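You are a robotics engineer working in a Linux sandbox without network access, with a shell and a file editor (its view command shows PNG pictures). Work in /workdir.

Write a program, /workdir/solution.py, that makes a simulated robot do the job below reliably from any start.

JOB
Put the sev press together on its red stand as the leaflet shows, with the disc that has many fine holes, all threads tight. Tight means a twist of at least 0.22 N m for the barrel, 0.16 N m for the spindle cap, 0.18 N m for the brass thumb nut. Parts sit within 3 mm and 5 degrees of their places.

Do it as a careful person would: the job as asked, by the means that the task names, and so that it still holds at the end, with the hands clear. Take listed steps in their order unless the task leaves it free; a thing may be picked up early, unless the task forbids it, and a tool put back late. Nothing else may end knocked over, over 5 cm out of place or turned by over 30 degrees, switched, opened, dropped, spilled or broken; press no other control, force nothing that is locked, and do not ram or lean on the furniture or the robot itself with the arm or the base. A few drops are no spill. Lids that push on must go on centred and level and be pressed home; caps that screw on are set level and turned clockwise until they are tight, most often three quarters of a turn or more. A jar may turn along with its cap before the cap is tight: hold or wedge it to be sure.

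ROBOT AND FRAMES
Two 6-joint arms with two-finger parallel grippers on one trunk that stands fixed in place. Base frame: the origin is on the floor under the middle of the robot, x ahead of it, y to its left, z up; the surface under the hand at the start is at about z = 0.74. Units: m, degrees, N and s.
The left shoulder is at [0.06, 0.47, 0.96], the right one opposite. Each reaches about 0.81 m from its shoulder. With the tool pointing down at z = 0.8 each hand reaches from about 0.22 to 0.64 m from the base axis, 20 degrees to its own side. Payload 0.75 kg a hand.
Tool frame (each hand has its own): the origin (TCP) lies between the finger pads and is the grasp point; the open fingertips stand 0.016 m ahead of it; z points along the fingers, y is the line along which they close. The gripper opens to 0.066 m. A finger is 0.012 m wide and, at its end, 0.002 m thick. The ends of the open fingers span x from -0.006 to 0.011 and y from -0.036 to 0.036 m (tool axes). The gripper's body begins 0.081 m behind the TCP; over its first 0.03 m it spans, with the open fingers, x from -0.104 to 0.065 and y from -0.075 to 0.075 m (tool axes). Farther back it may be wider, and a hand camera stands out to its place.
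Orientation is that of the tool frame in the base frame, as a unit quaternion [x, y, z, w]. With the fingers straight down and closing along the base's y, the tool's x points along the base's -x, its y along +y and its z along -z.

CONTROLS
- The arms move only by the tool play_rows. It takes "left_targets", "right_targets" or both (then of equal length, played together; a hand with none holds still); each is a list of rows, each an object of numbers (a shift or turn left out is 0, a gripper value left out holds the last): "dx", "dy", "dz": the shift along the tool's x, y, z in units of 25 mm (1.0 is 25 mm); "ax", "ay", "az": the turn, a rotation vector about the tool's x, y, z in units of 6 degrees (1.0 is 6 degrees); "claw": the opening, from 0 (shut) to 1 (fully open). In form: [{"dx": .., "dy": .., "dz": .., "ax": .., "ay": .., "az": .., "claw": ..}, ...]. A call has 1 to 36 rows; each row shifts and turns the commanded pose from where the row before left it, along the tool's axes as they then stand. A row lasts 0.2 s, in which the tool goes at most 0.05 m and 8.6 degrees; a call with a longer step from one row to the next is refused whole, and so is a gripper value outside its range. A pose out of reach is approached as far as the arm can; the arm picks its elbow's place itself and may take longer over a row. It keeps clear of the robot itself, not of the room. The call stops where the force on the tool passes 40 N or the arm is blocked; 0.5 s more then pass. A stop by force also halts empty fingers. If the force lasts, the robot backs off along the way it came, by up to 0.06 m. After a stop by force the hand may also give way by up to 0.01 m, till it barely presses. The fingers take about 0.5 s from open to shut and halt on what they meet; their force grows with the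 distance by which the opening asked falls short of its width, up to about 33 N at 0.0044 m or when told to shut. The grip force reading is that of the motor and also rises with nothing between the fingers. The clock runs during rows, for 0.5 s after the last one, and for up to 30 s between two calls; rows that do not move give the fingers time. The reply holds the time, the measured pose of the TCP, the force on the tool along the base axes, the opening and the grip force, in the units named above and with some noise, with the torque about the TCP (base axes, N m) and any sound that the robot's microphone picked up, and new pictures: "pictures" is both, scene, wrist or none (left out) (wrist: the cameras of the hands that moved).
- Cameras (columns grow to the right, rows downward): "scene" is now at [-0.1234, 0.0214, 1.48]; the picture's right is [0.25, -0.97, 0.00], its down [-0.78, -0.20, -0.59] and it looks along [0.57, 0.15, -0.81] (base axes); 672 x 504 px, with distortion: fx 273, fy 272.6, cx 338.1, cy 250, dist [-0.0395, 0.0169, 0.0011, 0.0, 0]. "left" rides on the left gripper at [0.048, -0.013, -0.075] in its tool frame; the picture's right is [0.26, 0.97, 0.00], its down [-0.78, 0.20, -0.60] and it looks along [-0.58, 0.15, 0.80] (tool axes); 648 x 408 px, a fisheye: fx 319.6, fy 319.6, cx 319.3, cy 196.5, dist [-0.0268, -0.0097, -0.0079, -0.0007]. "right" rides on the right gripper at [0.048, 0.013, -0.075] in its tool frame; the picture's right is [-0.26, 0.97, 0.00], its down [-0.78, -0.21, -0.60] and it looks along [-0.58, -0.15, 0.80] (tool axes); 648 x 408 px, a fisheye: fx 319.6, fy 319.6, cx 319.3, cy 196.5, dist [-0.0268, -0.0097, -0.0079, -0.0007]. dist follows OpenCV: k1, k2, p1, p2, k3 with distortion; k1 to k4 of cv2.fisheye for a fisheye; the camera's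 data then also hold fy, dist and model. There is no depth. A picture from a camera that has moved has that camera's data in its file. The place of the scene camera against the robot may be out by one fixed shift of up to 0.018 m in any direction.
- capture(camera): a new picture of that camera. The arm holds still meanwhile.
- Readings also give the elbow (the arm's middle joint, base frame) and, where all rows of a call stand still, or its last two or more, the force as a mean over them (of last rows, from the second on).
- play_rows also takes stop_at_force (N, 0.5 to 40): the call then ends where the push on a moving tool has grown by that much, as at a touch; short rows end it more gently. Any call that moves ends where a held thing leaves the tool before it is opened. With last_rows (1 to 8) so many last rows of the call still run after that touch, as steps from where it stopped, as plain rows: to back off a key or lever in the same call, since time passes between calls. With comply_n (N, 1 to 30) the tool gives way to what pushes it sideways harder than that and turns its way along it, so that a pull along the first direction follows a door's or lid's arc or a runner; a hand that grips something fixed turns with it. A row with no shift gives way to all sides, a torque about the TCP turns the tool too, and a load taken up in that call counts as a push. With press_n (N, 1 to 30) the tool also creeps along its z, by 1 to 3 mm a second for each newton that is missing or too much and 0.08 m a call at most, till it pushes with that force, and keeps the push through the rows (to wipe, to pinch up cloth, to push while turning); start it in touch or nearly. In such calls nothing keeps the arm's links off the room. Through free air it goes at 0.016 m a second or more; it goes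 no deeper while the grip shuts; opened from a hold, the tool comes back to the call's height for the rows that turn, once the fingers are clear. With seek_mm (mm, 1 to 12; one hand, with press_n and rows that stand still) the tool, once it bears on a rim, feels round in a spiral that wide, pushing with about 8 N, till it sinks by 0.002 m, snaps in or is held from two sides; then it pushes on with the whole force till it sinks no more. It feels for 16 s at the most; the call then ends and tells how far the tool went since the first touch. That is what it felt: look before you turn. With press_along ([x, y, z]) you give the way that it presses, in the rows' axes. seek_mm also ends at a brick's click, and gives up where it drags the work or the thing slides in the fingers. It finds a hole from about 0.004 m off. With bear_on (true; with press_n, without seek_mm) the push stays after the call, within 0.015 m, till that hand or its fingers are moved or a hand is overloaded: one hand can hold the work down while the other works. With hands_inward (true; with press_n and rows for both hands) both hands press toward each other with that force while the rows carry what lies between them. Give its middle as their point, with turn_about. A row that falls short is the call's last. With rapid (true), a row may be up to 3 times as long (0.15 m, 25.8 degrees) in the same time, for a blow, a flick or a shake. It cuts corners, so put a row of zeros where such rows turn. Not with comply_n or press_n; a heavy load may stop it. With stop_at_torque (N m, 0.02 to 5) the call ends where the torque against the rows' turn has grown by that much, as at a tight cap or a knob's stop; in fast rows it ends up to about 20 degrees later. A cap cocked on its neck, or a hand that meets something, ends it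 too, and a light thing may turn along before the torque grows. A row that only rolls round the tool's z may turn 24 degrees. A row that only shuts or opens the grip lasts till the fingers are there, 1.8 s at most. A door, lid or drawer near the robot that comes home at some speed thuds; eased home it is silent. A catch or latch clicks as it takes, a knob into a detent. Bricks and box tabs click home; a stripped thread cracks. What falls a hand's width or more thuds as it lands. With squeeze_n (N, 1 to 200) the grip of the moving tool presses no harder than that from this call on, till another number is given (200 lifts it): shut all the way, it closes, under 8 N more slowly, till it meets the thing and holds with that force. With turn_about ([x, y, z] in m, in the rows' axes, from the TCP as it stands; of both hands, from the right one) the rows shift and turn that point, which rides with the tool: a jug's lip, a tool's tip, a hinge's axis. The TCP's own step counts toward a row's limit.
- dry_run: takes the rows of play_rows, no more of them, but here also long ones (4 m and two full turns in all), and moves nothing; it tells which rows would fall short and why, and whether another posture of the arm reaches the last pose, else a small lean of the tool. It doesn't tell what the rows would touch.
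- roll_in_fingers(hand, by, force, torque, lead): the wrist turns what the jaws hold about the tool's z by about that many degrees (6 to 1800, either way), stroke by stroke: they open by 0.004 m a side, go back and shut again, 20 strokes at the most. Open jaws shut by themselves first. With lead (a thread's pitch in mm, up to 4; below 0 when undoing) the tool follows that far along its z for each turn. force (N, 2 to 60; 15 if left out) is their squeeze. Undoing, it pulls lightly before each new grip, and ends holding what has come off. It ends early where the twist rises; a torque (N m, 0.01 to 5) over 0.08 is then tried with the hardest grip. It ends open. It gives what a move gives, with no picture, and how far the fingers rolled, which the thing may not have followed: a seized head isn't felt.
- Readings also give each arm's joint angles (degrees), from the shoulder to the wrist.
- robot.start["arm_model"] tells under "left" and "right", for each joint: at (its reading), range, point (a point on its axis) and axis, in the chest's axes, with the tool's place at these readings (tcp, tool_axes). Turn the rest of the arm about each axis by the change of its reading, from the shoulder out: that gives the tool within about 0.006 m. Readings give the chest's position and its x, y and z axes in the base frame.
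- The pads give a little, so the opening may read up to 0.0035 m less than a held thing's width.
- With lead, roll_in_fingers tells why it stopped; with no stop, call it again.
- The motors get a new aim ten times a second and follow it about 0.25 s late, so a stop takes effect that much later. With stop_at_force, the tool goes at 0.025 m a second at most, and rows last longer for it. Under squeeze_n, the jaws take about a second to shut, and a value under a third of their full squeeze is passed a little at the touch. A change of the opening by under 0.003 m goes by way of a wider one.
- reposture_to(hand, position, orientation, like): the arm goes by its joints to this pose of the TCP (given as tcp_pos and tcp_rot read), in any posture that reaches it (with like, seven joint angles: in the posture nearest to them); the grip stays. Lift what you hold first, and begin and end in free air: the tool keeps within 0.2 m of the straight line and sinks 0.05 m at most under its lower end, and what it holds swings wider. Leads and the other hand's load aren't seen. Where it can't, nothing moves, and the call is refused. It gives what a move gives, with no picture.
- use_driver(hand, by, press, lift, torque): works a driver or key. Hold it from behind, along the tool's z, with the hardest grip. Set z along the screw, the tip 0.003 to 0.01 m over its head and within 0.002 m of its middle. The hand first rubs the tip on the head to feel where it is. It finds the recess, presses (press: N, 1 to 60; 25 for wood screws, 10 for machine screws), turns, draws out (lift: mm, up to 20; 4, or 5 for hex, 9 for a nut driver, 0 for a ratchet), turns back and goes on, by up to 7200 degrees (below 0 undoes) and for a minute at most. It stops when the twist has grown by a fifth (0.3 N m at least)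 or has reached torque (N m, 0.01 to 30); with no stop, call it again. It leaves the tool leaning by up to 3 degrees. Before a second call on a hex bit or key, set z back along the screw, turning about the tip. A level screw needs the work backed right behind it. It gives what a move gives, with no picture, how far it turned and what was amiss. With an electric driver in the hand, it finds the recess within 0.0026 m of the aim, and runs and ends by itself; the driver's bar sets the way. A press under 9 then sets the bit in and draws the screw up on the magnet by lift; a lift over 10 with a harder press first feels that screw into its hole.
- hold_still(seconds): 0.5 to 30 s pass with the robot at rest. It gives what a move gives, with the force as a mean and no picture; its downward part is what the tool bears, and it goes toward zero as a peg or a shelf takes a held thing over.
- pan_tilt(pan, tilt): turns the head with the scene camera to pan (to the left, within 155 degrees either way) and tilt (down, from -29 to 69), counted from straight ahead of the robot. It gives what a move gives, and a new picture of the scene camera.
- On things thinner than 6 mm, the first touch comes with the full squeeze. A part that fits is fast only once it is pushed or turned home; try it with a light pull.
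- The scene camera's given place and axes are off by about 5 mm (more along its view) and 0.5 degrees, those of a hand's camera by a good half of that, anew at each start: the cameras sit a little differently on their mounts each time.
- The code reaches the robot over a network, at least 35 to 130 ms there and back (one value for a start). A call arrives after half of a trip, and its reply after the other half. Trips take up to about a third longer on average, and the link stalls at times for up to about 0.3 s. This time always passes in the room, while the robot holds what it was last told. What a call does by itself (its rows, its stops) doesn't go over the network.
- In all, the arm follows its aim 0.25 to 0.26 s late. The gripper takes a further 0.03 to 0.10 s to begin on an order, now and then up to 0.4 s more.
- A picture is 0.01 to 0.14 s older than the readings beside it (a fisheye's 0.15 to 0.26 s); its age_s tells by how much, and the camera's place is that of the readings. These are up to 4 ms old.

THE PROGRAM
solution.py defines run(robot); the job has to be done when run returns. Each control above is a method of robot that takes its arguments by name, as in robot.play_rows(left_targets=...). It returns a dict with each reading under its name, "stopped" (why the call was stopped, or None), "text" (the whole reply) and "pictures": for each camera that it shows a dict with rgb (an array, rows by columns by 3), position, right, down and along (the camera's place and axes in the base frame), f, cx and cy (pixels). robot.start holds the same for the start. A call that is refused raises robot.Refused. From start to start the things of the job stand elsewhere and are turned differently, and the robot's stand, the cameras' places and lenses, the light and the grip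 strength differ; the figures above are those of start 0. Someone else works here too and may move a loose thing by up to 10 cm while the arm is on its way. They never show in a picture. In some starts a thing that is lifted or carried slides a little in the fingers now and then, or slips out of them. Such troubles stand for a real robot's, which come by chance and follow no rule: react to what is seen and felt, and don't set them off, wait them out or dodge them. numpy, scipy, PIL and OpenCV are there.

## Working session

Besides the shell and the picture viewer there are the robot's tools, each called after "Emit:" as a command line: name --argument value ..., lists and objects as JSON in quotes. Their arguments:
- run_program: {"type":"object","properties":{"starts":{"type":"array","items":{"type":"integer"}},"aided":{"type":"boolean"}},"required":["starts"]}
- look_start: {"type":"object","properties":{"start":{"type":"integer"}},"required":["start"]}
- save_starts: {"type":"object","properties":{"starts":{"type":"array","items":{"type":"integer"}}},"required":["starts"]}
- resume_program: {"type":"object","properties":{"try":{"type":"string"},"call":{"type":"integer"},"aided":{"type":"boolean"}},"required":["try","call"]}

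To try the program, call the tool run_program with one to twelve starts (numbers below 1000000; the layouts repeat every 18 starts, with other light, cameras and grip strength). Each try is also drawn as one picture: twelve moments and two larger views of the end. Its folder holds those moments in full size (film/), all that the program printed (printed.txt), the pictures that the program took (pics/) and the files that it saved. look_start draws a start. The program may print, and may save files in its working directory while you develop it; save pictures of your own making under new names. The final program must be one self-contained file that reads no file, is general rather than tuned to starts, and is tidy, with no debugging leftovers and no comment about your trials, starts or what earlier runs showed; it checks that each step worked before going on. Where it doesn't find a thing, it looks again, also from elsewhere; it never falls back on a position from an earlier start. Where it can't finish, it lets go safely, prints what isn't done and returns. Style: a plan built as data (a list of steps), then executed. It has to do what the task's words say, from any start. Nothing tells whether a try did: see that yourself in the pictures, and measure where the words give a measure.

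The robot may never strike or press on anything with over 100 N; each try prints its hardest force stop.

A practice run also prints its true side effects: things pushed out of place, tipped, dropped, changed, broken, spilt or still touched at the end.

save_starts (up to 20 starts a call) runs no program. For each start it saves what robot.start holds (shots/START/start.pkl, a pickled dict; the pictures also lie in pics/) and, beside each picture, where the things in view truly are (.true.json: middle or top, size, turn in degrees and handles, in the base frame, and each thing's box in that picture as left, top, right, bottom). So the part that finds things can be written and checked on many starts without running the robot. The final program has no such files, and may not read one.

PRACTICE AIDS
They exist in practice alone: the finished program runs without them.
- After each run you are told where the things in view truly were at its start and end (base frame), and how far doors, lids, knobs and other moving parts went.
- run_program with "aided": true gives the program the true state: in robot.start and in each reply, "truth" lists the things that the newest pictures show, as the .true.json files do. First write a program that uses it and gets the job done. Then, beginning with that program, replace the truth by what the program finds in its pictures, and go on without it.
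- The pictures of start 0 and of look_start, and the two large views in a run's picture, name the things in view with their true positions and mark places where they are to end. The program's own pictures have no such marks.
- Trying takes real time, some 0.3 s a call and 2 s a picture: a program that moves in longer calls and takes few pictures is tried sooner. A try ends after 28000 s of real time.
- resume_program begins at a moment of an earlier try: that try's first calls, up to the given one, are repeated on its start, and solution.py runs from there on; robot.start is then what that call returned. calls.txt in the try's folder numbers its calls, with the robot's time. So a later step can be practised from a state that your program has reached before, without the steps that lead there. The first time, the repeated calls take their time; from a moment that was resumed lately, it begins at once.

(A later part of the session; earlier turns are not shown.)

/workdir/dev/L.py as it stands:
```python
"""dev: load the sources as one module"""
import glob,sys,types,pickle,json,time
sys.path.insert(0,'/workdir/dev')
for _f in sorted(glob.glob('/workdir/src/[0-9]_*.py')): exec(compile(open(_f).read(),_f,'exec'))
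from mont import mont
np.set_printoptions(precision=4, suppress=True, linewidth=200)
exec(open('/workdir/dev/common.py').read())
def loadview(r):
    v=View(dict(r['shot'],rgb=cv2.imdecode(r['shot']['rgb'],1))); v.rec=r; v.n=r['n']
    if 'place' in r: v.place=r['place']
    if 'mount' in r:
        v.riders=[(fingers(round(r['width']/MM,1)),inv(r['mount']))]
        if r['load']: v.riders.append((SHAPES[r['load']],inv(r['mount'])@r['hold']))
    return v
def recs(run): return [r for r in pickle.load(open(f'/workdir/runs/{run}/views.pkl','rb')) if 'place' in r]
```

```bash
cd /workdir && cat src/7_mounting.py src/8_plan.py; cat build.py; cat dev/full.py; cat dev/ed.py
```

```text
# ---------------------------------------------------------------- mounting

class Fitter(Handler):
    """Mounts the parts on the stand."""

    def seat(self, step, yaw=0.0):
        return self.places["stand"] @ shift(0, step.back * MM, step.seat * MM) @ turn(Z, yaw)

    def offset(self, step):
        """The pose of the step's part relative to its seat."""
        return inv(self.seat(step)) @ self.places.get(step.part, np.eye(4))

    # ---- the pan

    def way_in(self, step, hold):
        """The effort of the easiest way for the pan to slide in, and the poses along it, relative to its seat."""
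        arm, offers = self.worker, [(np.inf, [])]
        for side, yaw, height in product((0, -35, 35), (0, -30, 30, -60, 60, -85, 85), (12, 20)):
            way = [shift(side * MM * out ** 2, -y * MM, height * MM) @ turn(Z, yaw * out)
                   for y, out in ((106, 1), (85, 0.9), (60, 0.65), (30, 0.3), (5, 0))]
            poses = [self.seat(step) @ pose for pose in [shift(z=0.07) @ way[0], *way]]
            free = self.clearance(np.vstack([moved(pose, part_points("pan")) for pose in poses]), ["pan", "stand"])
            if free > 6 * MM and all(stretch(arm, pose @ inv(hold)) < 0.9 for pose in poses):
                cost = abs(side) / 100 + abs(yaw) / 100 + height / 40 + 0.012 / free
                if cost < min(offer[0] for offer in offers):
                    offers.append((cost + max(self.effort(arm, pose @ inv(hold), 0.02, ["pan"]) for pose in poses), way))
        return min(offers, key=lambda offer: offer[0])

    def slide_in(self, step):
        if norm(self.offset(step)[:3, 3]) < 0.02:
            self.take_again("pan")
        else:
            self.carry_in(step)
        arm = self.worker
        arm.settle(self.seat(step) @ shift(z=6 * MM) @ inv(arm.hold), 0.6 * MM)
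        self.advance(arm, self.seat(step) @ inv(arm.hold), Z, (3, 1, -0.5))
        self.feel_load(arm)
        self.release(arm)
        self.withdraw(arm, 0.06)

    def take_again(self, name):
        """Takes a part that lies almost in its place, and lifts it just clear."""
        grips = sorted((grip for arm in self.arms for grip in self.grips(arm, name, TILTS)), key=lambda grip: grip.effort)
        if not grips:
            raise Trouble(f"no hand gets at the {name}")
        self.worker = grips[0].arm
        self.pick(grips[0], 6 * MM)

    def carry_in(self, step):
        for name in ("barrel", "piston", "cap"):
            if name in self.places and self.before_stand(self.places[name][:3, 3]) < 0.09:
                self.locate(name)
                self.move_nearer(name)
        arm = self.fetch("pan", lambda hold: self.way_in(step, hold)[0])
        way = self.way_in(step, arm.hold)[1]
        if not way:
            raise Trouble("the pan has no way in")

        def tool(pose):
            return self.seat(step) @ pose @ inv(arm.hold)

        self.approach(step, lambda: tool(shift(z=0.065) @ way[0]))
        passed = []
        try:
            for pose in way:
                passed.append(arm.pose())
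                if arm.slide(tool(pose), 0.008, rest=2):
                    raise Trouble("the pan is stuck on its way in")
                if self.align(step, widely=pose is way[0]) > 8 * MM:
                    raise Trouble("the stand has been moved")
        except Trouble:
            for pose in reversed(passed):
                arm.slide(pose)
            raise

    # ---- parts that come from above

    def align(self, step, widely=True):
        """One look at the load and the press together; returns how far the press was off."""
        return self.find_press([self.check_load(self.worker)], (step.seat + step.entry) * MM, widely=widely)

    def approach(self, step, tool):
        """Carries the part to the pose that the function gives, and follows the press if it has been moved."""
        for _ in range(3):
            self.travel(self.worker, tool(), rest=2)
            if self.align(step) < 8 * MM:
                return
        raise Trouble("the press doesn't stay in its place")

    def from_above(self, step, hold, yaws):
        """The effort and the turn with which a part in this hold is best brought to its seat."""
        offers = []
        for yaw in yaws:
            tool = shift(z=step.entry * MM) @ self.seat(step, yaw) @ inv(hold)
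            if stretch(self.worker, shift(z=0.03) @ tool) < 0.9:
                offers.append((self.effort(self.worker, tool, PARTS[step.part].width * MM, [step.part]), yaw))
        return min(offers, default=(np.inf, 0))

    def bring_over(self, step, choose):
        """Fetches the part and holds it just over its entry, turned as the function chooses; returns that turn."""
        arm = self.fetch(step.part, lambda hold: choose(hold)[0])
        effort, yaw = choose(arm.hold)[:2]
        if effort == np.inf:
            raise Trouble(f"the {step.part} sits badly in the fingers")

        def tool(height):
            return shift(z=(step.entry + height) * MM) @ self.seat(step, yaw) @ inv(arm.hold)

        self.approach(step, lambda: tool(25))
        arm.slide(tool(9), rest=2)
        if self.align(step) > 4 * MM:
            arm.slide(tool(9), rest=2)
            self.align(step)
        arm.settle(tool(4), 0.5 * MM)
        return yaw

    def touch_down(self, step, yaw, home, twists=(0,)):
        """Lowers the part, and tries round about where it catches, till it is within home (mm) of its seat."""
        arm = self.worker
        around = [turn(Z, bearing) @ shift(radius * MM) @ turn(Z, -bearing)
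                  for radius, apart in ((0, 360), (1.1, 72), (2.2, 45)) for bearing in range(0, 360, apart)]
        for offset, twist in product(around, twists):
            tool = self.seat(step, yaw + twist) @ offset @ inv(arm.hold)
            height = between(tool, arm.pose())[2] / MM + 2.5 * (arm.push() > TOUCH)
            arm.settle(shift(z=height * MM) @ tool, 0.5 * MM, 5)
            if self.advance(arm, tool, Z, np.arange(height - 1.8, -6, -1.8)) < home:
                self.feel_load(arm)
                return
        arm.slide(shift(z=0.04) @ arm.pose())
        raise Trouble(f"the {step.part} doesn't go in")

    def lay_in(self, step):
        yaw = self.bring_over(step, lambda hold: self.from_above(step, hold, range(0, 360, 60)))
        self.touch_down(step, yaw, 3)
        self.release(self.worker)
        self.withdraw(self.worker, 0.04)

    def key_on(self, step):
        square = wrapped(heading((inv(self.places["stand"]) @ self.places["cap"])[:3, 0]), 90)
        yaw = self.bring_over(step, lambda hold: self.from_above(step, hold, square + np.arange(0, 360, 90)))
        self.touch_down(step, yaw, 3.5, (0, -10, 10))
        self.release(self.worker)
        self.withdraw(self.worker, 0.04)

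    def drop_in(self, step):
        """Lets go of a part in a hole that is too narrow for the fingers to follow it to the bottom."""
        arm = self.worker
        yaw = self.bring_over(step, lambda hold: self.from_above(step, hold, range(0, 360, 20)))
        tool = self.seat(step, yaw) @ inv(arm.hold)
        hand = moved(tool, hand_points(round(arm.width / MM) + 5))
        heights = takewhile(lambda height: self.clearance(hand + height * MM * Z) > 1.5 * MM, np.arange(step.entry + 9, 0, -0.5))
        lowest = min(heights, default=step.entry + 9)
        if self.advance(arm, tool, Z, [*np.arange(step.entry, lowest, -4), lowest]) > lowest + 4:
            arm.slide(shift(z=0.05) @ arm.pose())
            raise Trouble(f"the {step.part} doesn't go in")
        self.feel_load(arm)
        self.release(arm, 5 * MM)
        arm.slide(shift(z=0.04) @ arm.pose(), 0.008)
        arm.grip(OPEN)

    # ---- threads

    def stroke(self, step, hold):
        """The effort, first turn and length of the longest clockwise stroke that the arm can give a part in this hold."""
        arm, runs, last = self.worker, [[]], None
        for yaw in range(720, 0, -15):
            tool = shift(z=step.entry * MM) @ self.seat(step, yaw) @ inv(hold)
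            joints = arm.chain.posture(tool) if stretch(arm, shift(z=0.025) @ tool) < 0.85 else None
            if joints is not None and self.room(arm, joints, OPEN, [step.part, "stand", *self.mounted]) < 15 * MM:
                joints = None
            if joints is None or last is None or np.abs(joints - last).max() > 40 * DEG:
                runs.append([])
            runs[-1].append(yaw)
            last = joints
        run = max(runs, key=len)
        length = min(run[0] - run[-1], 300 / (1 + lean(hold @ DOWN) / 18))
        return (450 / length if length > 50 else np.inf), (run[0] + run[-1] + length) / 2, length

    def screw_on(self, step):
        yaw = self.bring_over(step, lambda hold: self.stroke(step, hold))
        self.touch_down(step, yaw, step.entry - 1)
        try:
            self.tighten(step)
        finally:
            if self.worker.load:
                self.release(self.worker)
            self.withdraw(self.worker, tallness(step.part))

    def tighten(self, step):
        """Turns the part, stroke by stroke, till the twist stops the hand twice at the same place."""
        arm, name, turned, stopped_at = self.worker, step.part, 0, -np.inf
        _, first, length = self.stroke(step, arm.hold)
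        while turned < step.turns * 360 + 900:
            done = 0
            while done < length - 10:
                by, stopped = self.twist(step, min(60, length - done))
                done, turned = done + by, turned + by
                if stopped and turned - stopped_at < 20:
                    return
                stopped_at = turned if stopped else stopped_at
            self.release(arm)
            hold, rise = arm.hold, shift(z=between(self.seat(step), self.places[name])[2] + 0.5 * MM)
            arm.trace([rise @ self.seat(step, yaw) @ inv(hold) for yaw in np.linspace(first - done, first, int(done / 8) + 2)],
                      rest=2)
            self.places[name] = rise @ self.seat(step, first)
            self.mounted.append(name)
            self.find_press([arm.look()], (step.seat + PARTS[name].pinch[2]) * MM, widely=False)
            self.mounted.remove(name)
            arm.settle(self.places[name] @ inv(hold), 0.7 * MM, 5)
            self.shut_on(arm, name, PARTS[name].width * MM)
        raise Trouble(f"the {name} doesn't get tight")

    def twist(self, step, by):
        """Turns the held part clockwise under a light push; returns how far, and whether the twist stopped it."""
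        arm = self.worker
        pose = inv(self.seat(step)) @ arm.pose() @ arm.hold
        yaw, height = heading(pose[:3, 0]), pose[2, 3] + np.clip((arm.push() - 7) / 6, -0.7, 0.7) * MM
        stopped = arm.trace([shift(z=height) @ self.seat(step, yaw - part) @ inv(arm.hold)
                             for part in np.linspace(0, by, int(by / 5) + 1)[1:]], stop_at_torque=step.twist + 0.07)
        self.feel_load(arm)
        return wrapped(yaw - heading((inv(self.seat(step)) @ arm.pose() @ arm.hold)[:3, 0])), stopped

    # ---- checking

    def inspect(self, step):
        """Looks at the press from two sides and measures the part against it; True if it sits in its place."""
        name, shape = step.part, SHAPES[step.part]
        yaw = heading(self.offset(step)[:3, 0])
        target = moved(self.seat(step, yaw), np.array(PARTS[name].pinch) * MM)
        views = self.close_views(target, step.slant, 0.19, self.left)
        self.find_press(views, target[2] - TABLE, [(shape, self.seat(step, yaw))])
        seat = self.seat(step, yaw)
        press = self.press(seat)
        for view in views:
            view.place = seat @ inv(fit([view], press, seat, slack(1, 1, 0.3, 0.3), others=[(shape, seat)])) @ view.place
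        seated, loose = (sighting(views, shape, fit(views, shape, seat, *how, [(press, seat)]), [(press, seat)])
                         for how in ((LEVEL, WIDE[3:]), (LOOSE, WIDE)))
        found = loose if loose.share > seated.share + 0.1 else seated
        self.places[name] = found.pose if found.share > LIKELY else seat
        error = between(self.seat(step, 0 if name == "pan" else heading(self.offset(step)[:3, 0])), found.pose)
        return found.share > LIKELY and norm(error[:3]) < step.play * MM and norm(error[3:]) < 3.5 * DEG

    def carry_out(self, step):
        """Does the step and checks it, beginning anew after any trouble."""
        for attempt in range(8):
            try:
                for arm in self.arms if attempt else []:
                    self.let_go(arm)
                if attempt or not self.mounted:
                    self.locate_press()
                step.mount(self, step)
                if self.inspect(step):
                    self.mounted.append(step.part)
                    return
                print(f"The {step.part} doesn't sit right; trying again.")
            except (Trouble, self.robot.Refused) as trouble:
                print(f"Trouble: {trouble}; trying again.")
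        raise Trouble(f"the {step.part} could not be mounted")

    def get_ready(self):
        for _ in range(3):
            with suppress(Trouble):
                self.find_furnishings()
                if self.calibrate():
                    self.survey()
                    return
        raise Trouble("the stand can't be made out")

# ---------------------------------------------------------------- the plan

@dataclass(frozen=True)
class Step:
    """One picture of the leaflet."""
    part: str
    mount: Callable
    seat: float        # mm from the stand's foot to the part's foot
    entry: float       # mm over its seat at which the part begins to go in
    back: float = 0    # mm from the middle of the stand toward its back stop
    play: float = 2.7  # mm by which it may be seen off its seat
    slant: float = 35  # degrees from the vertical at which it is looked at afterwards
    turns: float = 0   # of its thread
    twist: float = 0   # N m that make it tight


PLAN = [
    Step("pan", Fitter.slide_in, seat=8, entry=0, back=1.6, play=1.3),
    Step("ring", Fitter.lay_in, seat=66, entry=6),
    Step("disc", Fitter.drop_in, seat=70, entry=14, slant=20),
    Step("barrel", Fitter.screw_on, seat=72, entry=10, turns=3, twist=0.22),
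    Step("piston", Fitter.drop_in, seat=72, entry=88, slant=8),
    Step("cap", Fitter.screw_on, seat=148, entry=12, turns=3, twist=0.16),
    Step("handle", Fitter.key_on, seat=214.8, entry=17),
    Step("nut", Fitter.screw_on, seat=225.6, entry=10, turns=3, twist=0.18),
]


def run(robot):
    fitter = Fitter(robot)
    try:
        fitter.get_ready()
        for step in PLAN:
            fitter.carry_out(step)
        print("The sev press is put together.")
    except (Trouble, robot.Refused) as trouble:
        missing = [step.part for step in PLAN if step.part not in fitter.mounted]
        print(f"Giving up: {trouble}. Not mounted: {', '.join(missing)}.")
    for arm in fitter.arms:
        with suppress(Trouble, robot.Refused):
            fitter.let_go(arm)
            fitter.park(arm)
"""build.py [hook files...]  -> solution.py ; without hooks it is the final program"""
import glob,sys
t=''.join(open(f).read() for f in sorted(glob.glob('src/[0-9]_*.py')))
if sys.argv[1:]:
    for f in ['common','hook']+[a for a in sys.argv[1:] if a!='hook']: t+='\n'+open(f'dev/{f}.py').read()
open('solution.py','w').write(t.rstrip()+'\n'); compile(t,'s','exec')
import builtins
def TP(k):
    k={'spare disc':'slit','other spare disc':'star'}.get(k,k)
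    return tp(k)
def trel(k):
    if tp('stand') is None or TP(k) is None: return '?'
    return ps(inv(tp('stand'))@TP(k))[:-6]+' t%s)'%SPY.truth[NAMES.get(k,'slit disc')].get('tilt')
def mrel(c,P): return ps(inv(c.places['stand'])@P)
def wrap(cls,name,after=None,before=None):
    f=getattr(cls,name)
    def g(s,*a,**k):
        b=None
        try: b=before(s,*a,**k) if before else None
        except Exception as e: log('HOOKERR',name,repr(e))
        t=time.process_time()
        try: r=f(s,*a,**k)
        finally: CPU[name]=CPU.get(name,0)+time.process_time()-t
        try:
            if after: after(s,r,b,*a,**k)
        except Exception as e: log('HOOKERR',name,repr(e))
        return r
    setattr(cls,name,g)
CPU={}; LAST={}
_search=search
def search(*a,**k): LAST['f']=r=_search(*a,**k); return r
def note(views,name,pose):
    for v in views: v.rec.setdefault('items',[]).append((name,pose))
NP={}
def print(*a):
    log('PRINT',*a); builtins.print(SPY.n,*a); NP[a]=NP.get(a,0)+1
    if NP[a]>=3 or sum(NP.values())>8: raise KeyError('dev stop')
wrap(Cell,'calibrate',lambda c,r,b:(log('CAL',r,[(a.offsets/DEG).round(1) for a in c.arms],ds(tp('stand'),c.places['stand'])),mark(c,'cal0')))
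wrap(Finder,'survey',lambda c,r,b:b and (log('SURVEY',[k for k in PARTS if k not in c.places],' '.join(k+ds(c.places['stand']@inv(tp('stand'))@TP(k),p)[:-1].split('|')[0] for k,p in c.places.items() if TP(k) is not None)),mark(c,'cal')),lambda c:not PARTS.keys()<=c.places.keys())
wrap(Finder,'seek',lambda c,r,b,name,views,tiles,*a:(log('seek',name,len(views),len(tiles),'%.2f/%.0f'%(r.share,r.evidence),mrel(c,r.pose),'true',trel(name)),len(views)<4 and note(views,name,r.pose)))
wrap(Finder,'confirm',lambda c,r,b,name,v:(log('confirm',name,'%.2f'%LAST['f'].share,ds(b,c.places[name])),note([v],name,c.places[name])),lambda c,name,v:c.places[name])
wrap(Finder,'put_down',lambda c,r,b,name,p:norm(between(b,p)[:2])>.008 and log('MOVED',name,ds(b,p)),lambda c,name,p:c.places[name])
wrap(Finder,'find_press',lambda c,r,b,views,h,o=(),widely=0:(log('press',len(views),(lambda s:'%.2f/%.0f %s'%(s.share,s.due,ds(b,c.places['stand'])))(sighting(views,S:=c.press(c.places['stand']),P:=fit(views,S,c.places['stand'],FIRM,(3,2),o),o)),'true',ps(tp('stand'))),[note(views,k,P@inv(c.places['stand'])@c.places[k]) for k in ['stand',*c.mounted]]),lambda c,*a,**k:c.places['stand'])
wrap(Handler,'pick',None,lambda c,g,*a:log('PICK',g.arm.side,g.name,'tilt',g.kind,'eff %.2f'%g.effort,'open %.0f'%(g.opening*1e3),ps(c.places[g.name])))
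def _cl(c,v,h,a):
    P=v.place@inv(a.mount)@a.hold; note([v],a.load,P)
    log('inhand',a.load,ds(h,a.hold),'%.2f'%support([v],SHAPES[a.load],P),mrel(c,P),'true',trel(a.load),'w',a.reading('width'))
wrap(Handler,'check_load',_cl,lambda c,a:a.hold)
wrap(Handler,'advance',lambda c,r,b,a,tool,*x:log('advance left %.1f'%r,ds(tool,a.pose()),'P %.1f'%a.push(),trel(a.load) if a.load else ''))
wrap(Handler,'lay_down',None,lambda c,a,g:log('LAY',a.side,a.load,ps(g)))
wrap(Fitter,'twist',lambda c,r,b,step,by:log('twist %.0f'%r[0],bool(r[1]),mrel(c,c.worker.pose()@c.worker.hold),'P %.1f'%c.worker.push(),'Tz',c.worker.reading('torque')[2],'true',trel(step.part),ps(tp('stand'))))
wrap(Fitter,'inspect',lambda c,r,b,step:(note(LAST['v'],step.part,c.places[step.part]),log('INSPECT',step.part,r,'%.2f'%support(LAST['v'],SHAPES[step.part],c.places[step.part],[(c.press(np.eye(4)),np.eye(4))]),mrel(c,c.places[step.part]) if step.part in c.places else None,'true',trel(step.part))))
wrap(Finder,'close_views',lambda c,r,*a,**k:LAST.update(v=r))
wrap(Fitter,'carry_out',lambda c,r,b,step:mark(c,step.part))
for _n in ('way_in','stroke','best_laying','grips','review','travel','from_above'): wrap(Fitter,_n)
_run=run
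@devrun
def run(robot):
    try: _run(robot)
    finally:
def sub(f,a,b,n=1):
    t=open(f).read(); assert a in t,(f,a); open(f,'w').write(t.replace(a,b) if n==0 else t.replace(a,b,n))
def cut(f,a,b,new):
    t=open(f).read(); i=t.index(a); j=t.index(b,i+1) if b else len(t); open(f,'w').write(t[:i]+new+t[j:])
```

```bash
cd /workdir; ls dev runs; cat dev/hook.py dev/show.py
```

```text
dev:
L.py
a1.py
a2.py
a3.py
a4.py
a5.py
a6.py
a7.py
a8.py
a9.py
b1.py
b2.py
ba.pkl
ba.py
base0.py
common.py
dims.py
dims2.py
dims3.py
e1.py
e2.py
e3.py
e4.py
e5.py
ed.py
f1.py
f2.py
fake.py
full.py
hook.py
kin.py
leaf.py
lib0.py
m2.py
m3.py
mock.py
mont.py
moves.py
show.py
standT.pkl
standT2.pkl
v0.py
x.py

runs:
002_start1
003_start4
004_start7
005_start10
005_start5
005_start7
006_start16
006_start5
006_start7
007_start5
008_start5
009_start5
010_start0
010_start16
010_start5
010_start7
011_start18
011_start19
011_start22
011_start26
011_start27
011_start28
011_start29
011_start31
012_start23
012_start34
013_start23
013_start34
014_start23
014_start24
014_start32
014_start33
015_start23
015_start24
015_start32
015_start33
fake4
fake5
import builtins,pickle,time,traceback,os
np.set_printoptions(precision=4, suppress=True, linewidth=200)
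cv2.setNumThreads(1)
import ctypes
    for _n in ('openblas_set_num_threads','scipy_openblas_set_num_threads64_','scipy_openblas_set_num_threads','openblas_set_num_threads64_'):
        try: getattr(ctypes.CDLL(_l),_n)(1)
        except Exception: pass
class Spy:
    def __init__(s,r):
        s._r=r; s.start=r.start; s.Refused=r.Refused; s.n=0; s.truth={t['name']:t for t in r.start.get('truth',[])}; s.calls=[]; s.t=0
    def __getattr__(s,k):
        f=getattr(s._r,k)
        def g(**a):
            s.n+=1; t0=time.time(); o=f(**a); REAL[k]=REAL.get(k,0)+np.array([1,time.time()-t0])
            for t in o.get('truth') or []: s.truth[t['name']]=t
            s.t=o.get('time_s',s.t)
            s.calls.append((s.n,k,a,{k:v for k,v in o.items() if k not in('pictures',)}))
            if o.get('stopped'): log('  stopped:',o['stopped'])
            for key in o:
                if key not in s.start and key not in('taken','stopped','text','truth') and 'mean force' not in key and 'allow' not in key and 'stop' not in key: log('  +',key,o[key])
            return o
        return g
SPY=None; REAL={}; VIEWS=[]; T0=time.time()
def log(*a):
    with open('log.txt','a') as f: builtins.print('%d %.0fs'%(SPY.n,SPY.t),*a,file=f)
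def tp(k): return tpose(list(SPY.truth.values()),k)
_vi=View.__init__
def _init(s,shot):
    _vi(s,shot); s.rec=dict(shot=dict(shot,rgb=cv2.imencode('.png',shot['rgb'])[1]),n=SPY.n if SPY else 0,truth=list(SPY.truth.values()) if SPY else None); VIEWS.append(s.rec)
View.__init__=_init
_pl=Arm.placed
def _placed(s,v):
    _pl(s,v); v.rec.update(place=v.place,side=s.side,mount=s.mount)
    if 'width' not in v.rec: v.rec.update(width=s.reading('width'),load=s.load,hold=s.hold)
    return v
Arm.placed=_placed
_ov=Cell.overview
def _overview(s,*a,**k):
    v=_ov(s,*a,**k); v.rec.update(place=v.place,side='scene'); return v
Cell.overview=_overview
def state(c): return dict(arms=[{k:v for k,v in a.__dict__.items() if k not in('robot','readings','chain')} for a in c.arms],model=c.readings['arm_model'],cell={k:v for k,v in c.__dict__.items() if k not in('robot','readings','arms','left','right','worker','swerves')})
STATES={}
def mark(c,tag):
    STATES[tag]=STATES[SPY.n]=pickle.loads(pickle.dumps(state(c))); log('MARK',tag)
def restore(robot,path,tag,cls):
    st=pickle.load(open(f'/workdir/runs/{path}/states.pkl','rb'))[tag]
    robot.start=dict(robot.start); robot.start.update(robot.hold_still(seconds=0.5)); robot.start['arm_model']=st['model']
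    robot.start['pictures']=pickle.load(open('/workdir/shots/0/start.pkl','rb'))['pictures']
    c=cls(robot); c.__dict__.update(st['cell'])
    for a,d in zip(c.arms,st['arms']): a.__dict__.update(d)
    return c
def devrun(body):
    def run(robot):
        global SPY
        SPY=Spy(robot)
        try: body(SPY)
        except Exception: log(traceback.format_exc()); builtins.print(traceback.format_exc()[-300:])
        log('END cpu %.0f real %.0f'%(time.process_time(),time.time()-T0),{k:v.round().tolist() for k,v in REAL.items()})
        pickle.dump(VIEWS,open('views.pkl','wb')); pickle.dump(STATES,open('states.pkl','wb')); pickle.dump(SPY.calls,open('calls.pkl','wb'))
    return run
"""show.py run:n[,n..] ... : draws the noted items on the views taken at these calls"""
exec(open('/workdir/dev/L.py').read())
import os
ims=[]; W=int(os.environ.get('W',500)); SC=float(os.environ.get('SC',2)); COLS=int(os.environ.get('COLS',3)); only=os.environ.get('ONLY')
for a in sys.argv[1:]:
    run,ns=a.split(':'); R=recs(run)
    for n in ns.split(','):
        lo,hi=(int(x) for x in (n.split('-')*2)[:2])
        for r in R:
            if lo<=r['n']<=hi:
                v=loadview(r); its={}
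                for k,p in r.get('items',[]): its.setdefault(k,p)
                if only: its={k:p for k,p in its.items() if k in only}
                it=[(SHAPES[k],p) for k,p in its.items()]
                im=draw(v,it,SC,(W,W) if it else None,f"{run[4:]} {r['n']}",it)
                if not it: im=cv2.resize(im,(W,W*im.shape[0]//im.shape[1])); im=np.vstack([im,np.zeros((W-len(im),W,3),np.uint8)])
                ims.append(im)
ims+=[ims[0]*0]*(-len(ims)%COLS)
cv2.imwrite('/tmp/s.png',np.vstack([np.hstack(ims[i:i+COLS]) for i in range(0,len(ims),COLS)]))
```

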